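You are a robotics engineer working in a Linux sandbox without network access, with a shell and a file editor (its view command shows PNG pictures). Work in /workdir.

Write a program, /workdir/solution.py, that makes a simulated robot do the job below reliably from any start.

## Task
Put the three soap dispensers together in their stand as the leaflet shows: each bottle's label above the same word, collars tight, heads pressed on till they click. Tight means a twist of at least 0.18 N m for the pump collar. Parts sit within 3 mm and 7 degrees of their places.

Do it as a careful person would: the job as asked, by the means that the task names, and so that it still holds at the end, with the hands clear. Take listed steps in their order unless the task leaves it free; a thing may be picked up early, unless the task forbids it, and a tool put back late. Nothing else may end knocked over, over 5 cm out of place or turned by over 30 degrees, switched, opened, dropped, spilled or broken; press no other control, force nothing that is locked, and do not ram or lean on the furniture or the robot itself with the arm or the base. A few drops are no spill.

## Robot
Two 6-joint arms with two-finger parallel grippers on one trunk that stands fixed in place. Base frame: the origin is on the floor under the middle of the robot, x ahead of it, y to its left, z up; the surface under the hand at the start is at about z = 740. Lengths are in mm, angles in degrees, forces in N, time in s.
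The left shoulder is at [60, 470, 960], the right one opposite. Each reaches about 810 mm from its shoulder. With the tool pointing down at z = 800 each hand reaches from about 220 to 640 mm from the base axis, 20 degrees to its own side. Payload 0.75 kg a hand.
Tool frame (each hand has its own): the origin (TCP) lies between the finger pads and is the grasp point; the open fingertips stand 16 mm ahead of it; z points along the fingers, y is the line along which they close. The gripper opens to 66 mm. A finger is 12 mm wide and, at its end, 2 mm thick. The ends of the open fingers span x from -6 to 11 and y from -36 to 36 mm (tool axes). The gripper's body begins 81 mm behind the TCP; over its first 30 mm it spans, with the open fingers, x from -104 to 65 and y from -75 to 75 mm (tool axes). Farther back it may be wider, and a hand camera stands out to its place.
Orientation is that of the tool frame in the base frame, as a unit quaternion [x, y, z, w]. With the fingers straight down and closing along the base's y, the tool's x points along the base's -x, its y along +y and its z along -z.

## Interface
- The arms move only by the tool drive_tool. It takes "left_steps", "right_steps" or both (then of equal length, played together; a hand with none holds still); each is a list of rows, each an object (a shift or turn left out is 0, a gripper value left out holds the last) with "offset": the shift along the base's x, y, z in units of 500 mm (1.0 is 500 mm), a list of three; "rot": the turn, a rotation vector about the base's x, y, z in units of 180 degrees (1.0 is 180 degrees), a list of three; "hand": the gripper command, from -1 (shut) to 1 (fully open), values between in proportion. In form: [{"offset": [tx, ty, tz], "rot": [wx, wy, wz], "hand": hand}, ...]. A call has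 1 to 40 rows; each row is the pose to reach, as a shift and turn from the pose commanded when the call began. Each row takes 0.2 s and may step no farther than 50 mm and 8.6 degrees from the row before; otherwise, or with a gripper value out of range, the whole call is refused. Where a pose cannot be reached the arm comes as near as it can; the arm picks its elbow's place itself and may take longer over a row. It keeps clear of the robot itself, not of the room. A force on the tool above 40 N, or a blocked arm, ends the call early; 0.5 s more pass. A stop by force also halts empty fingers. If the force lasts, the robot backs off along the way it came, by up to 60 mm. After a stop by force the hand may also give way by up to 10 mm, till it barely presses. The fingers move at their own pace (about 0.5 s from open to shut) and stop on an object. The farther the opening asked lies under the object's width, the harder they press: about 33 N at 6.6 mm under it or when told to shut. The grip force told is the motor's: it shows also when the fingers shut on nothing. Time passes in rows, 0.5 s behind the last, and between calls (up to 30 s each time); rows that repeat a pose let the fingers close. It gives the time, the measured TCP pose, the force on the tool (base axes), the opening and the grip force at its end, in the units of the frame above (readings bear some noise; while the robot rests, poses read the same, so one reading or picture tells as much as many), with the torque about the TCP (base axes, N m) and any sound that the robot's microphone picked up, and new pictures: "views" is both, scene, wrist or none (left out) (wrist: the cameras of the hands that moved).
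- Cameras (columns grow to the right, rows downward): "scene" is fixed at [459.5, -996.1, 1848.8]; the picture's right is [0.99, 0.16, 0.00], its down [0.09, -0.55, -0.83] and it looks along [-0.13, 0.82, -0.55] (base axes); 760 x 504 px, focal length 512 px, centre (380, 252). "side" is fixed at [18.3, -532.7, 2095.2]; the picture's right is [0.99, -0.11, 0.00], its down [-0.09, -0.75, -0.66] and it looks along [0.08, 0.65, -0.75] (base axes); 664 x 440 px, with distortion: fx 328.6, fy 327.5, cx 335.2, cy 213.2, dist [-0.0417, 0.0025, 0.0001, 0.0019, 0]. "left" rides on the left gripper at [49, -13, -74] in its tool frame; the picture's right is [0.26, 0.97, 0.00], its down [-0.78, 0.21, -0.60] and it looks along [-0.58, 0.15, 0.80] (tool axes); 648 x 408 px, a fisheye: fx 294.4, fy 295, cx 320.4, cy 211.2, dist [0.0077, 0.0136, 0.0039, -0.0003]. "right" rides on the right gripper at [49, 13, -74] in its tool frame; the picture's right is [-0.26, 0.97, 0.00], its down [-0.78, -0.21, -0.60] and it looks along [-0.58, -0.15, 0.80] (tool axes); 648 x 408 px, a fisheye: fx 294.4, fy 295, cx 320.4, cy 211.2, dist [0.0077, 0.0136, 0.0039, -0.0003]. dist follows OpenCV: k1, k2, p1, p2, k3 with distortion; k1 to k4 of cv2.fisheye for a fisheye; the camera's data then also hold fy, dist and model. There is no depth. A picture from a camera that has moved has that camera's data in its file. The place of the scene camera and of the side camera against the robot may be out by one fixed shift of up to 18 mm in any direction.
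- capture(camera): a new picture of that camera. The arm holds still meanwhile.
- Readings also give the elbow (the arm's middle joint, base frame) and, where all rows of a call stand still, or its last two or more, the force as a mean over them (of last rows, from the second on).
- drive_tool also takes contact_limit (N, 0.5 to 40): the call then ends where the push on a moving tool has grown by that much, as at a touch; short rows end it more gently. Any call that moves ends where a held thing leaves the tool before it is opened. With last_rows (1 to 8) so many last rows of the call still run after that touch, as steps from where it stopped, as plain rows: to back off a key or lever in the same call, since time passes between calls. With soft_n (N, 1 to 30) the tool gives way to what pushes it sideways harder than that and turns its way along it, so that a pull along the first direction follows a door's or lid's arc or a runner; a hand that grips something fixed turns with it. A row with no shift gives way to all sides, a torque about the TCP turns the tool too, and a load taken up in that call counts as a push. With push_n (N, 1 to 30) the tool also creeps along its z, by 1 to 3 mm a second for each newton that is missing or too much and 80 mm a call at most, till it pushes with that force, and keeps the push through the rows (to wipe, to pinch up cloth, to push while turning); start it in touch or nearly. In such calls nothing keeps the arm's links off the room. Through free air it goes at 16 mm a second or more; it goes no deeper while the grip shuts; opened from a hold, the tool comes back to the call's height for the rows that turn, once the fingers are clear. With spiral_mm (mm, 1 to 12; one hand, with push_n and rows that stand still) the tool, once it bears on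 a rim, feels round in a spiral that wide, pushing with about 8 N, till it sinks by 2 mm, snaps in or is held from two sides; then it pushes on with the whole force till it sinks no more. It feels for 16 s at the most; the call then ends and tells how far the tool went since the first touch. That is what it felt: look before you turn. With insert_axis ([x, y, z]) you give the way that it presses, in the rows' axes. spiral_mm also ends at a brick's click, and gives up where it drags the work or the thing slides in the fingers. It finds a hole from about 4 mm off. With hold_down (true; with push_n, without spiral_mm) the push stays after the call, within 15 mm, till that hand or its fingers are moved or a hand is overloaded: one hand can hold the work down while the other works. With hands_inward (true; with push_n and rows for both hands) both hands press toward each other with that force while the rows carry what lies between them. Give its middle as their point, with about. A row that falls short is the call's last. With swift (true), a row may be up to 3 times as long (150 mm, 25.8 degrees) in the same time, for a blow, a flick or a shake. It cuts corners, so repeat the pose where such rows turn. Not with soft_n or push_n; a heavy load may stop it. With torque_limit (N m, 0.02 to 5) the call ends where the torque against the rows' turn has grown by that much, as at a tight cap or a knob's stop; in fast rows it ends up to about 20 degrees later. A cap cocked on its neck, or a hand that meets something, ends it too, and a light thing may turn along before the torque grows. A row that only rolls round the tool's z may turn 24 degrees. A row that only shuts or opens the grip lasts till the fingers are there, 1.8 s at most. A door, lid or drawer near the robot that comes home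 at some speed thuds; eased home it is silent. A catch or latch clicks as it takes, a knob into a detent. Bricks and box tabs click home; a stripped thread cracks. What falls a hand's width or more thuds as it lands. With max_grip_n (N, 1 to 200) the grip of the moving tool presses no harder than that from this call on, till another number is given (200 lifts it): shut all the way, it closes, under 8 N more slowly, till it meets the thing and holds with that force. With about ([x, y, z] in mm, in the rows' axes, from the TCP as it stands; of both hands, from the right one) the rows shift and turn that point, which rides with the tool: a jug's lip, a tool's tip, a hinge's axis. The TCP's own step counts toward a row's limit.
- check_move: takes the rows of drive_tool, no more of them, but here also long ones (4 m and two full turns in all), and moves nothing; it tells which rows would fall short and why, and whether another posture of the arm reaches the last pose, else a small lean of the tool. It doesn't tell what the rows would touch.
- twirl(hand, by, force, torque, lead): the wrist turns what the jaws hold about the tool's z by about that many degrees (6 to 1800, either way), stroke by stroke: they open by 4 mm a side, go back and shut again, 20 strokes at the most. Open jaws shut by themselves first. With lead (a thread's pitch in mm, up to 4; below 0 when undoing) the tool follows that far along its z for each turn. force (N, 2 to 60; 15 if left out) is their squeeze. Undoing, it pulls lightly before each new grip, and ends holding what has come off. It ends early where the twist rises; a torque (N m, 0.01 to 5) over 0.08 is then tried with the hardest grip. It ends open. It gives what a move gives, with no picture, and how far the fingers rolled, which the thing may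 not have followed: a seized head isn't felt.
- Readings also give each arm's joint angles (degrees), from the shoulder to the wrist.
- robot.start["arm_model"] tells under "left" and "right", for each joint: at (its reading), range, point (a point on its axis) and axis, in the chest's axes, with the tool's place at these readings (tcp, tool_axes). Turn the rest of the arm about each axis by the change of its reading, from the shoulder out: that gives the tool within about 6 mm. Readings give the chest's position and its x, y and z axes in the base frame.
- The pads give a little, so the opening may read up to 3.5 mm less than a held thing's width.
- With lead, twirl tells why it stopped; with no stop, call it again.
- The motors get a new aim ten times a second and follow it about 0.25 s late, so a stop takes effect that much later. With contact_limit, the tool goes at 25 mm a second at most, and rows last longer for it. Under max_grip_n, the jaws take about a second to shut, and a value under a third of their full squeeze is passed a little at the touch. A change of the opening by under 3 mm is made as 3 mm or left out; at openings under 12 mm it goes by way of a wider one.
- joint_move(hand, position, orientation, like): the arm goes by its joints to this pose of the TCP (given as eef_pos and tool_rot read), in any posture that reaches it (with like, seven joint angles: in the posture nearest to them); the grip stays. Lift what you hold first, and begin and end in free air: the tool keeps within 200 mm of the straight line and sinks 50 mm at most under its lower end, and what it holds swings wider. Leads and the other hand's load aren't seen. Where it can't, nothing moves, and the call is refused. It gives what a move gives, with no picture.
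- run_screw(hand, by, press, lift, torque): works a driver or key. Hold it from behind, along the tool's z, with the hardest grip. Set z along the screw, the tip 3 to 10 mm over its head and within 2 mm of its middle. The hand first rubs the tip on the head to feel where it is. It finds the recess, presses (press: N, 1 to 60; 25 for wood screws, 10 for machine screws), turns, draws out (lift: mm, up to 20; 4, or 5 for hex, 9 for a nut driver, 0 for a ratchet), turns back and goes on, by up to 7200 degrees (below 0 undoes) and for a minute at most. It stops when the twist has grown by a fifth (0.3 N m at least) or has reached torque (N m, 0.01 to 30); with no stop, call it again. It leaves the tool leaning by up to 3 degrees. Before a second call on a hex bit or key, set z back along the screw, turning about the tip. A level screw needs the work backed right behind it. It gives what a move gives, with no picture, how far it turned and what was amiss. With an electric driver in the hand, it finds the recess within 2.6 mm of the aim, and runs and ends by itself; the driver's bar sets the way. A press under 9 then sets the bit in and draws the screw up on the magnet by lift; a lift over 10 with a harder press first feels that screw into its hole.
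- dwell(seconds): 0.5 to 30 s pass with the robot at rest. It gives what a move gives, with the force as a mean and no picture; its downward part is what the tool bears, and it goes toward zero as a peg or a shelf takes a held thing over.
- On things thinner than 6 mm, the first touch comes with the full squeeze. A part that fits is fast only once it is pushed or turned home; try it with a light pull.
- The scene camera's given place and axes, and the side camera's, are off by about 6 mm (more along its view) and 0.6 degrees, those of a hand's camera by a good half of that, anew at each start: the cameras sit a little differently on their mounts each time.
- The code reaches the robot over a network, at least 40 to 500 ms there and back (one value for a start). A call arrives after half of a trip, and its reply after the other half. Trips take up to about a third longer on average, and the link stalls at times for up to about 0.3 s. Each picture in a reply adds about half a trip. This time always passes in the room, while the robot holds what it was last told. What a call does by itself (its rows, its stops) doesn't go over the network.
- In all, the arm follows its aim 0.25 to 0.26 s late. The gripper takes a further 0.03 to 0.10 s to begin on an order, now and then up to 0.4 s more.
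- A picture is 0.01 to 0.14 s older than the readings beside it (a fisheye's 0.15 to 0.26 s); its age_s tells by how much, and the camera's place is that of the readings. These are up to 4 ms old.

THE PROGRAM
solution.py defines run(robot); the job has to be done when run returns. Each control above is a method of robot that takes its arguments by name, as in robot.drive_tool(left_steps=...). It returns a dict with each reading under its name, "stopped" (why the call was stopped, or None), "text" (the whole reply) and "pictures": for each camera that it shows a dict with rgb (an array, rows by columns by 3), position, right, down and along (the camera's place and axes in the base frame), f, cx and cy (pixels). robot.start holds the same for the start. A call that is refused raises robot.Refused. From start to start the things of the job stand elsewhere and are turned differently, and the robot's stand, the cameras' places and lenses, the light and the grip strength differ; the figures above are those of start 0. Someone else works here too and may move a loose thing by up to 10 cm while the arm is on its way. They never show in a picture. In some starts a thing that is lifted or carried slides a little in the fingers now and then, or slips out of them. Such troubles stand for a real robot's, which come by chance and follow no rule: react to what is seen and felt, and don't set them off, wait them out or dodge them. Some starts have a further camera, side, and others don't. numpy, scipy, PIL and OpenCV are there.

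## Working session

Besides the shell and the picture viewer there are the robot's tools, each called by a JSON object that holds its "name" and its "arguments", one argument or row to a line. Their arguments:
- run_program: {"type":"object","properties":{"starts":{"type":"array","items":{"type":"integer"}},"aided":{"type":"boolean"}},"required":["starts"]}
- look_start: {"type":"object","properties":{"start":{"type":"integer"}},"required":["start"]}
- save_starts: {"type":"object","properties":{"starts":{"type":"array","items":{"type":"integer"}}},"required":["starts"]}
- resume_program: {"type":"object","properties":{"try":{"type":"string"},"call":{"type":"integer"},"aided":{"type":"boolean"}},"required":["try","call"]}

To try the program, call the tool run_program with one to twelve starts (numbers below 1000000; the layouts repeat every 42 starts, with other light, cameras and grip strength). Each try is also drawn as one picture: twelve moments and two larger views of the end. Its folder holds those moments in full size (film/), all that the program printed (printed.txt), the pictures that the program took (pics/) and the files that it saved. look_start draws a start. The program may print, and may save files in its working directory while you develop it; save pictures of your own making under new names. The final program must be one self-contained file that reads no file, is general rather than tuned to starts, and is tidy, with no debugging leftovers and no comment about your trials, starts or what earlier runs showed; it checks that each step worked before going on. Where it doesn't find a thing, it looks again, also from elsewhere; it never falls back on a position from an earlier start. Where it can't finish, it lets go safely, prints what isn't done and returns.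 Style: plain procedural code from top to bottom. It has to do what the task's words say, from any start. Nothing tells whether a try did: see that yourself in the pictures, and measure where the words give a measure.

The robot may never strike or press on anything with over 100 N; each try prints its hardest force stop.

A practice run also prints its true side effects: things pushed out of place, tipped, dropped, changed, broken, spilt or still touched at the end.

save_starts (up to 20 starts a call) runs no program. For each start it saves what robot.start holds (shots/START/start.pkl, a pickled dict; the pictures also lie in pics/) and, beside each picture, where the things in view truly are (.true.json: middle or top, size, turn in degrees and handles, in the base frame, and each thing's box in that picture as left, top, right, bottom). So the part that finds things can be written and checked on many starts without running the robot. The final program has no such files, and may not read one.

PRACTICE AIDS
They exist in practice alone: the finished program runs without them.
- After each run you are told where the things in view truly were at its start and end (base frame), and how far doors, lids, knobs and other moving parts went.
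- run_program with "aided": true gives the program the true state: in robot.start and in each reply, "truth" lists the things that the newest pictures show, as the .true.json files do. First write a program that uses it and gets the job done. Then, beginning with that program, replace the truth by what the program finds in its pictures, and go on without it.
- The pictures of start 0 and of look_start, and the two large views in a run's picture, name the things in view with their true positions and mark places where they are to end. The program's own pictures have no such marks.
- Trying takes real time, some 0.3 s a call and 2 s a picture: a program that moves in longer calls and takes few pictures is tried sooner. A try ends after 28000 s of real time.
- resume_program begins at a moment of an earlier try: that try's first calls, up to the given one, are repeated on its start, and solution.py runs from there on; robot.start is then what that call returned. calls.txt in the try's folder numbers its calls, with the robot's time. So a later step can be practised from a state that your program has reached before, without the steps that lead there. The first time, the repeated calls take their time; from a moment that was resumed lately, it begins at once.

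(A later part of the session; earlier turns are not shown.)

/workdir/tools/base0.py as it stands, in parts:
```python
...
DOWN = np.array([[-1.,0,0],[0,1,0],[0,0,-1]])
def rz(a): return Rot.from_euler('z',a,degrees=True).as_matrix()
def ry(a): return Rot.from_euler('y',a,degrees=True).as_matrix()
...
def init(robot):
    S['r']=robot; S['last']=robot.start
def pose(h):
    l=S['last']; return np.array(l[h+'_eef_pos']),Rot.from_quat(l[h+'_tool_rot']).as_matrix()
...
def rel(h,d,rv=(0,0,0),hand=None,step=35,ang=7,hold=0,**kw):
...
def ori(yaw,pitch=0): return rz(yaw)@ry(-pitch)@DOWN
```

View /workdir/view/a.png

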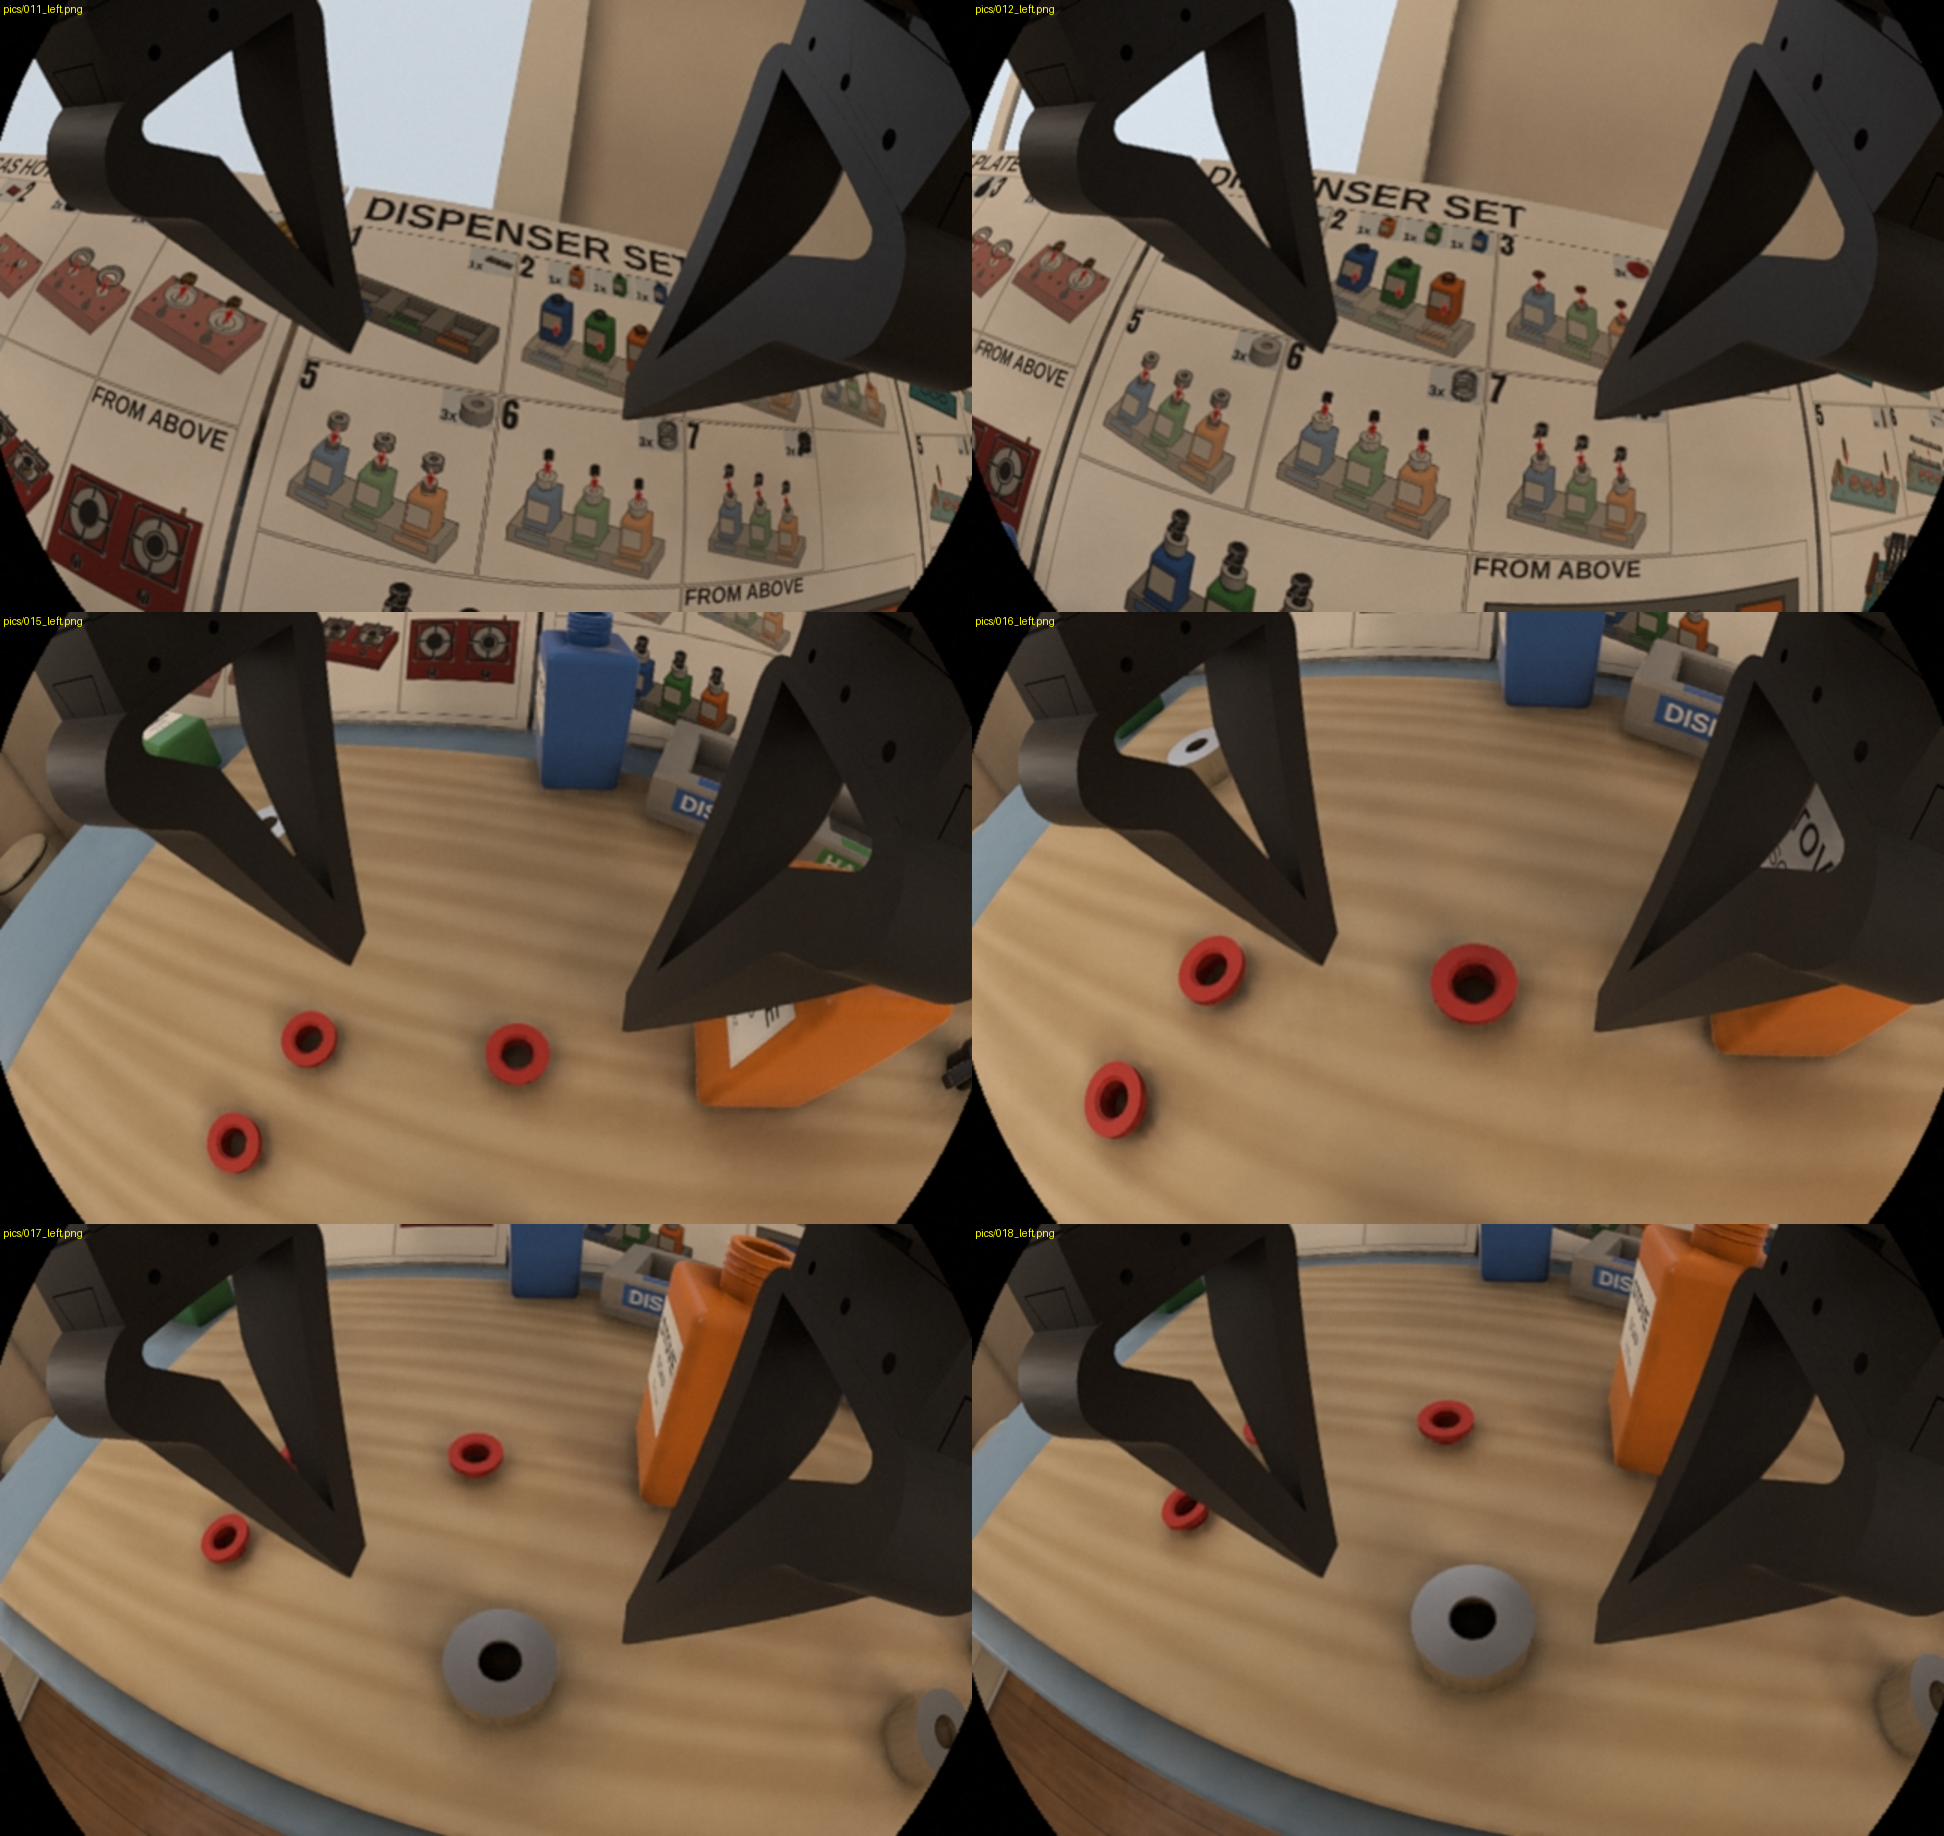

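View /workdir/view/b.png

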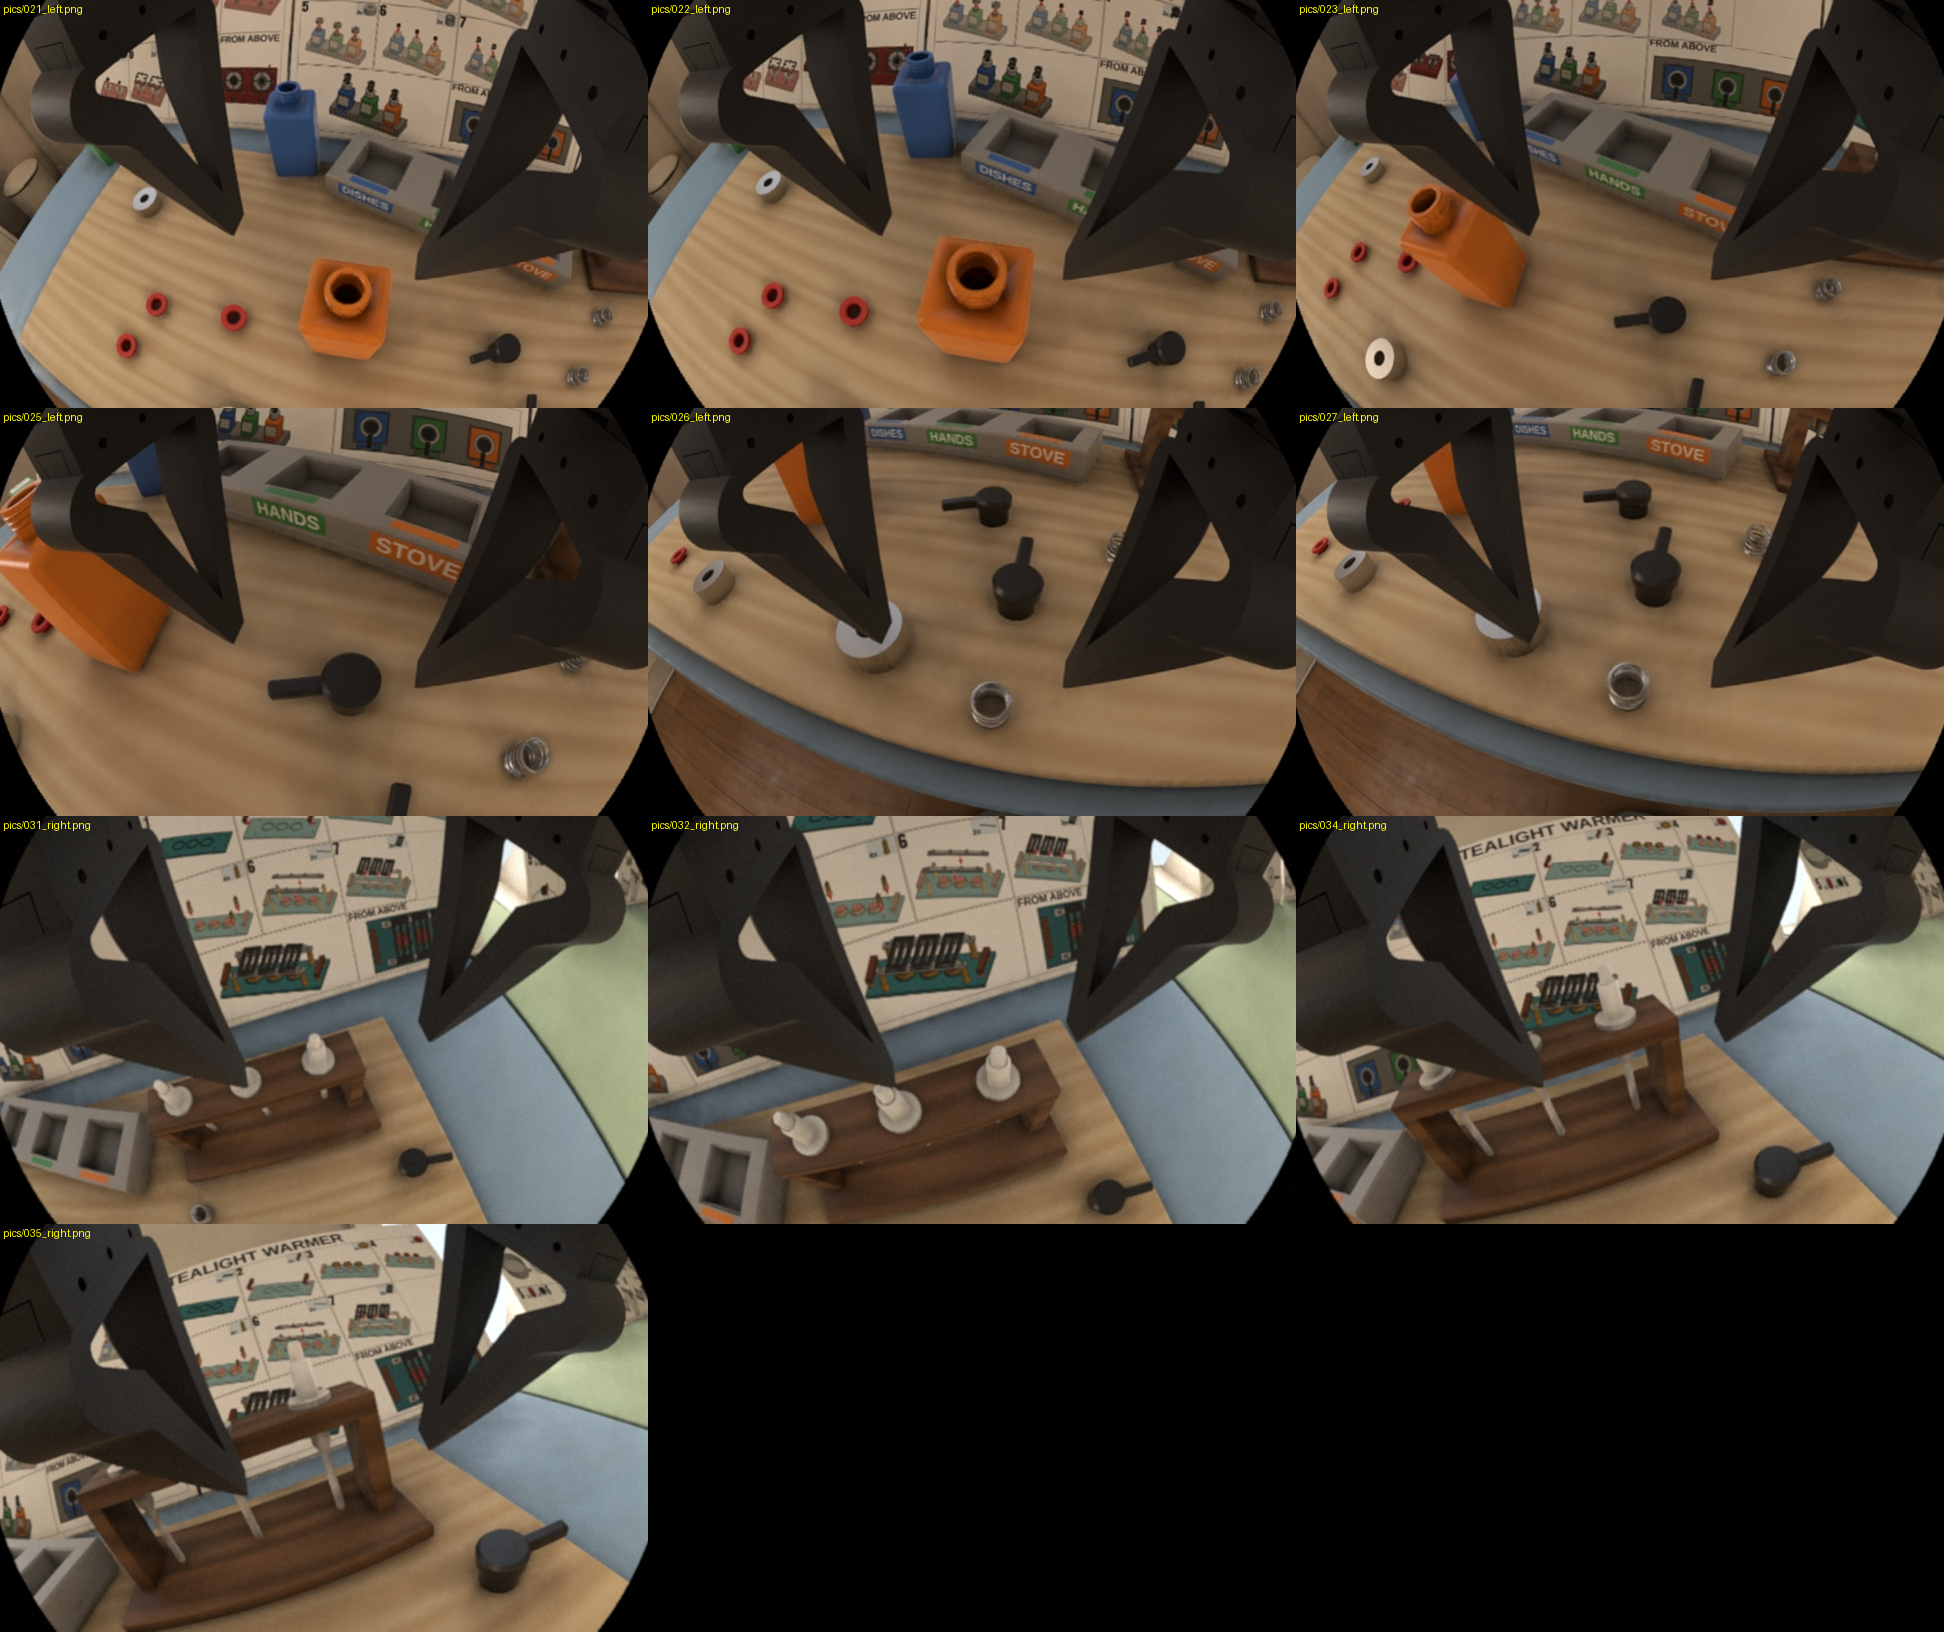

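```bash
cd /workdir; python3 -c "import torch" ; python3 -c "import numba"; python3 -c "import matplotlib; print('mpl')"; python3 -c "import sklearn; print('sk')"; which gcc g++; free -g; python3 --version
cat > tools/kin0.py <<'E'
SIGN={'left':-1,'right':1}
LO=np.array([-175,-104,2,-175,-105,-175.]);HI=np.array([175,70,178,175,126,175.])
def fk(h,q,full=False):
    s=SIGN[h]; sh=np.array([60,-470*s,960.])
    R1=rz(s*q[0]); R2=R1@ry(q[1]); el=sh+R2@[60,0,300]; R3=R2@ry(q[2]); w=el+R3@[0,0,300]
    R4=R3@rz(s*q[3]); R5=R4@ry(q[4]); R6=R5@rz(s*q[5]); p=w+R6@[0,0,199.75]
    if full:
        ax=[s*R1[:,2],R1[:,1],R1[:,1],s*R3[:,2],R4[:,1],s*R5[:,2]]; pt=[sh,sh,el,w,w,w]
        J=np.array([np.r_[np.cross(a,p-b),a] for a,b in zip(ax,pt)]).T
        return p,R6,J,el,w
    return p,R6
def ik(h,p,R):
    s=SIGN[h]; w=np.array(p)-R[:,2]*199.75-[60,-470*s,960.]
    az=np.degrees(np.arctan2(w[1],w[0])); r=np.hypot(w[0],w[1]); d=np.linalg.norm(w); L=np.hypot(60,300); b=np.degrees(np.arctan2(60,300))
    c=(d*d-L*L-9e4)/(2*L*300)
    if abs(c)>1: return None
    e=np.arccos(c); a=np.degrees(np.arctan2(r,w[2])-np.arctan2(300*np.sin(e),L+300*c))
    q2=a-b; q3=np.degrees(e)+b
    M=(rz(az)@ry(q2+q3)).T@R
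    q5=np.degrees(np.arccos(np.clip(M[2,2],-1,1))); q4=np.degrees(np.arctan2(M[1,2],M[0,2])); q6=np.degrees(np.arctan2(M[2,1],-M[2,0]))
    return np.array([s*az,q2,q3,s*q4,q5,s*q6])
E
cat tools/base0.py tools/kin0.py > solution.py; cat >> solution.py <<'E'
def run(robot):
    init(robot)
    log=[]
    C={h:list(pose(h)) for h in SIGN}
    for h in SIGN: log.append((h,C[h],{k:v for k,v in robot.start.items() if k not in('pictures',)},robot.start['pictures'][h]))
    def cmd(h,p,R,pic=False,hold=0):
        p=np.array(p,float)
        o=rel(h,p-C[h][0],Rot.from_matrix(R@C[h][1].T).as_rotvec(degrees=True),hold=hold)
        C[h]=[p,R]
        im=robot.capture(camera=h)['pictures'][h] if pic else None
        log.append((h,C[h],{k:v for k,v in o.items() if k not in('pictures',)},im))
        if o['stopped']: print(o['stopped'])
    rng=np.random.default_rng(1)
    for h in SIGN:
        s=SIGN[h]; o='left' if h=='right' else 'right'
        cmd(o,[300,420*s,1080],DOWN)
        n=0
        while n<26:
            p=np.array([rng.uniform(280,600),rng.uniform(-50,550) if s<0 else rng.uniform(-350,100),rng.uniform(900,1000)])
            az=np.degrees(np.arctan2(p[1]+470*s,p[0]-60))
            R=ori(az+rng.uniform(-25,25),rng.uniform(0,40)) if n%2 else ori(rng.uniform(-80,80))
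            q=ik(h,p,R)
            if q is None or q[2]<35 or q[4]<25 or q[1]>60: continue
            n+=1
            cmd(h,p,R,True)
            if n in (5,12):
                for j in range(6):
                    for d in [0.3,0.6,0.9,1.2,1.5,2,1.7,1.4,1.1,0.8,0.4,0,-0.4,-0.8,-1.2,-1.6,0]:
                        qq=q.copy(); qq[j]+=d; cmd(h,*fk(h,qq))
    pickle.dump(log,open('log.pkl','wb'))
E
```

```text
               total        used        free      shared  buff/cache   available
Mem:               3           0           3           0           0           3
Swap:              0           0           0
Python 3.13.15
Traceback (most recent call last):
  File "<string>", line 1, in <module>
    import torch
ModuleNotFoundError: No module named 'torch'
Traceback (most recent call last):
  File "<string>", line 1, in <module>
    import numba
ModuleNotFoundError: No module named 'numba'
Traceback (most recent call last):
  File "<string>", line 1, in <module>
    import matplotlib; print('mpl')
    ^^^^^^^^^^^^^^^^^
ModuleNotFoundError: No module named 'matplotlib'
Traceback (most recent call last):
  File "<string>", line 1, in <module>
    import sklearn; print('sk')
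    ^^^^^^^^^^^^^^
ModuleNotFoundError: No module named 'sklearn'
which: no gcc in (/usr/local/sbin:/usr/local/bin:/usr/sbin:/usr/bin:/sbin:/bin)
which: no g++ in (/usr/local/sbin:/usr/local/bin:/usr/sbin:/usr/bin:/sbin:/bin)
```

{"name": "run_program", "arguments": {
  "starts": [0,2,3],
  "aided": true
}}

```text
start 0: the program ran to its end; ended at 596 s after 514 calls; force stops 0; side effects: none; picture: runs/007_start0/film.png
truly, at the start (base frame, mm): dispenser stand middle [570.0, 168.0, 769.0], turned -107.0 degrees; blue dispenser bottle middle [611.0, 353.0, 805.0], turned -168.0 degrees; neck seal middle [350.0, 453.0, 756.0], turned 12.0 degrees; soap pump middle [543.0, -43.0, 816.0], turned -90.0 degrees; pump spring middle [293.0, 94.0, 760.0], turned -61.0 degrees; green dispenser bottle middle [601.0, 712.0, 765.0], turned -17.0 degrees; neck seal middle [416.0, 357.0, 756.0], turned -39.0 degrees; soap pump middle [542.0, -98.0, 816.0], turned -90.0 degrees; pump spring middle [466.0, -13.0, 760.0], turned -67.0 degrees; orange dispenser bottle middle [432.0, 260.0, 805.0], turned -178.0 degrees; neck seal middle [401.0, 439.0, 756.0], turned -73.0 degrees; soap pump middle [542.0, -153.0, 816.0], turned -90.0 degrees; pump spring middle [405.0, 31.0, 760.0], turned -5.0 degrees; pump collar middle [325.0, 326.0, 761.0], turned -8.0 degrees; pump head middle [425.0, 129.0, 762.0], turned -161.0 degrees; pump collar middle [508.0, 519.0, 761.0], turned 137.0 degrees
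truly, at the end (base frame, mm): dispenser stand middle [570.0, 168.0, 769.0], turned -107.0 degrees; blue dispenser bottle middle [611.0, 353.0, 805.0], turned -168.0 degrees; neck seal middle [350.0, 453.0, 756.0], turned 12.0 degrees; soap pump middle [543.0, -43.0, 816.0], turned -90.0 degrees; pump spring middle [293.0, 94.0, 760.0], turned -61.0 degrees; green dispenser bottle middle [601.0, 712.0, 765.0], turned -17.0 degrees; neck seal middle [416.0, 357.0, 756.0], turned -39.0 degrees; soap pump middle [542.0, -98.0, 816.0], turned -90.0 degrees; pump spring middle [466.0, -13.0, 760.0], turned -67.0 degrees; orange dispenser bottle middle [432.0, 260.0, 805.0], turned -178.0 degrees; neck seal middle [401.0, 439.0, 756.0], turned -73.0 degrees; soap pump middle [542.0, -153.0, 816.0], turned -90.0 degrees; pump spring middle [405.0, 31.0, 760.0], turned -5.0 degrees; pump collar middle [325.0, 326.0, 761.0], turned -8.0 degrees; pump head middle [425.0, 129.0, 762.0], turned -161.0 degrees; pump collar middle [508.0, 519.0, 761.0], turned 137.0 degrees

start 2: the program ran to its end; ended at 534 s after 514 calls; force stops 0; side effects: none; picture: runs/007_start2/film.png
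truly, at the start (base frame, mm): dispenser stand middle [520.0, 138.0, 769.0], turned -91.0 degrees; blue dispenser bottle middle [566.0, 468.0, 805.0], turned -104.0 degrees; neck seal middle [498.0, 576.0, 756.0], turned 84.0 degrees; soap pump middle [556.0, -97.0, 816.0], turned -91.0 degrees; pump spring middle [432.0, 222.0, 760.0], turned -102.0 degrees; green dispenser bottle middle [476.0, 319.0, 805.0], turned 75.0 degrees; neck seal middle [621.0, 358.0, 756.0], turned 74.0 degrees; soap pump middle [555.0, -152.0, 816.0], turned -91.0 degrees; pump spring middle [391.0, -229.0, 760.0], turned -165.0 degrees; orange dispenser bottle middle [365.0, 310.0, 805.0], turned 166.0 degrees; neck seal middle [379.0, 211.0, 756.0], turned -163.0 degrees; soap pump middle [554.0, -207.0, 816.0], turned -91.0 degrees; pump spring middle [292.0, 312.0, 760.0], turned -169.0 degrees; pump collar middle [380.0, 457.0, 761.0], turned 70.0 degrees; pump head middle [627.0, -231.0, 762.0], turned -178.0 degrees; pump collar middle [298.0, -4.0, 761.0], turned 175.0 degrees
truly, at the end (base frame, mm): dispenser stand middle [520.0, 138.0, 769.0], turned -91.0 degrees; blue dispenser bottle middle [566.0, 468.0, 805.0], turned -104.0 degrees; soap pump middle [556.0, -97.0, 816.0], turned -91.0 degrees; pump spring middle [432.0, 222.0, 760.0], turned -102.0 degrees; green dispenser bottle middle [476.0, 319.0, 805.0], turned 75.0 degrees; neck seal middle [621.0, 358.0, 756.0], turned 74.0 degrees; soap pump middle [555.0, -152.0, 816.0], turned -91.0 degrees; pump spring middle [391.0, -229.0, 760.0], turned -165.0 degrees; orange dispenser bottle middle [365.0, 310.0, 805.0], turned 166.0 degrees; neck seal middle [379.0, 211.0, 756.0], turned -163.0 degrees; soap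 pump middle [554.0, -207.0, 816.0], turned -91.0 degrees; pump collar middle [380.0, 457.0, 761.0], turned 70.0 degrees; pump head middle [627.0, -231.0, 762.0], turned -178.0 degrees; pump collar middle [298.0, -4.0, 761.0], turned 175.0 degrees; pump head middle [371.0, 46.0, 762.0], turned 168.0 degrees; pump collar middle [610.0, 201.0, 761.0], turned 99.0 degrees

start 3: the program ran to its end; ended at 525 s after 514 calls; force stops 0; side effects: none; picture: runs/007_start3/film.png
truly, at the start (base frame, mm): dispenser stand middle [504.0, -15.0, 769.0], turned -90.0 degrees; blue dispenser bottle middle [545.0, 306.0, 805.0], turned -145.0 degrees; neck seal middle [419.0, 172.0, 756.0], turned -163.0 degrees; soap pump middle [545.0, -250.0, 816.0], turned -90.0 degrees; pump spring middle [401.0, -184.0, 760.0], turned 92.0 degrees; green dispenser bottle middle [608.0, 391.0, 805.0], turned 138.0 degrees; neck seal middle [330.0, 212.0, 756.0], turned -175.0 degrees; soap pump middle [546.0, -305.0, 816.0], turned -90.0 degrees; pump spring middle [569.0, -164.0, 760.0], turned 158.0 degrees; orange dispenser bottle middle [448.0, 291.0, 805.0], turned 82.0 degrees; soap pump middle [546.0, -360.0, 816.0], turned -90.0 degrees; pump spring middle [419.0, 128.0, 760.0], turned 98.0 degrees; pump collar middle [450.0, 435.0, 756.0], turned -16.0 degrees; pump head middle [455.0, -434.0, 762.0], turned -124.0 degrees; pump collar middle [291.0, 92.0, 761.0], turned -175.0 degrees; pump head middle [624.0, -81.0, 750.0], turned -109.0 degrees
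truly, at the end (base frame, mm): dispenser stand middle [504.0, -15.0, 769.0], turned -90.0 degrees; blue dispenser bottle middle [545.0, 306.0, 805.0], turned -145.0 degrees; neck seal middle [419.0, 172.0, 756.0], turned -163.0 degrees; soap pump middle [545.0, -250.0, 816.0], turned -90.0 degrees; pump spring middle [401.0, -184.0, 760.0], turned 92.0 degrees; green dispenser bottle middle [608.0, 391.0, 805.0], turned 138.0 degrees; neck seal middle [330.0, 212.0, 756.0], turned -175.0 degrees; soap pump middle [546.0, -305.0, 816.0], turned -90.0 degrees; pump spring middle [569.0, -164.0, 760.0], turned 158.0 degrees; orange dispenser bottle middle [448.0, 291.0, 805.0], turned 82.0 degrees; neck seal middle [535.0, 378.0, 756.0], turned 176.0 degrees; soap pump middle [546.0, -360.0, 816.0], turned -90.0 degrees; pump spring middle [419.0, 128.0, 760.0], turned 98.0 degrees; pump collar middle [450.0, 435.0, 756.0], turned -16.0 degrees; pump head middle [455.0, -434.0, 762.0], turned -124.0 degrees; pump collar middle [291.0, 92.0, 761.0], turned -175.0 degrees
```

```bash
ls /workdir/runs/
```

```text
002_start1
005_start0
006_start0
007_start0
007_start2
007_start3
```

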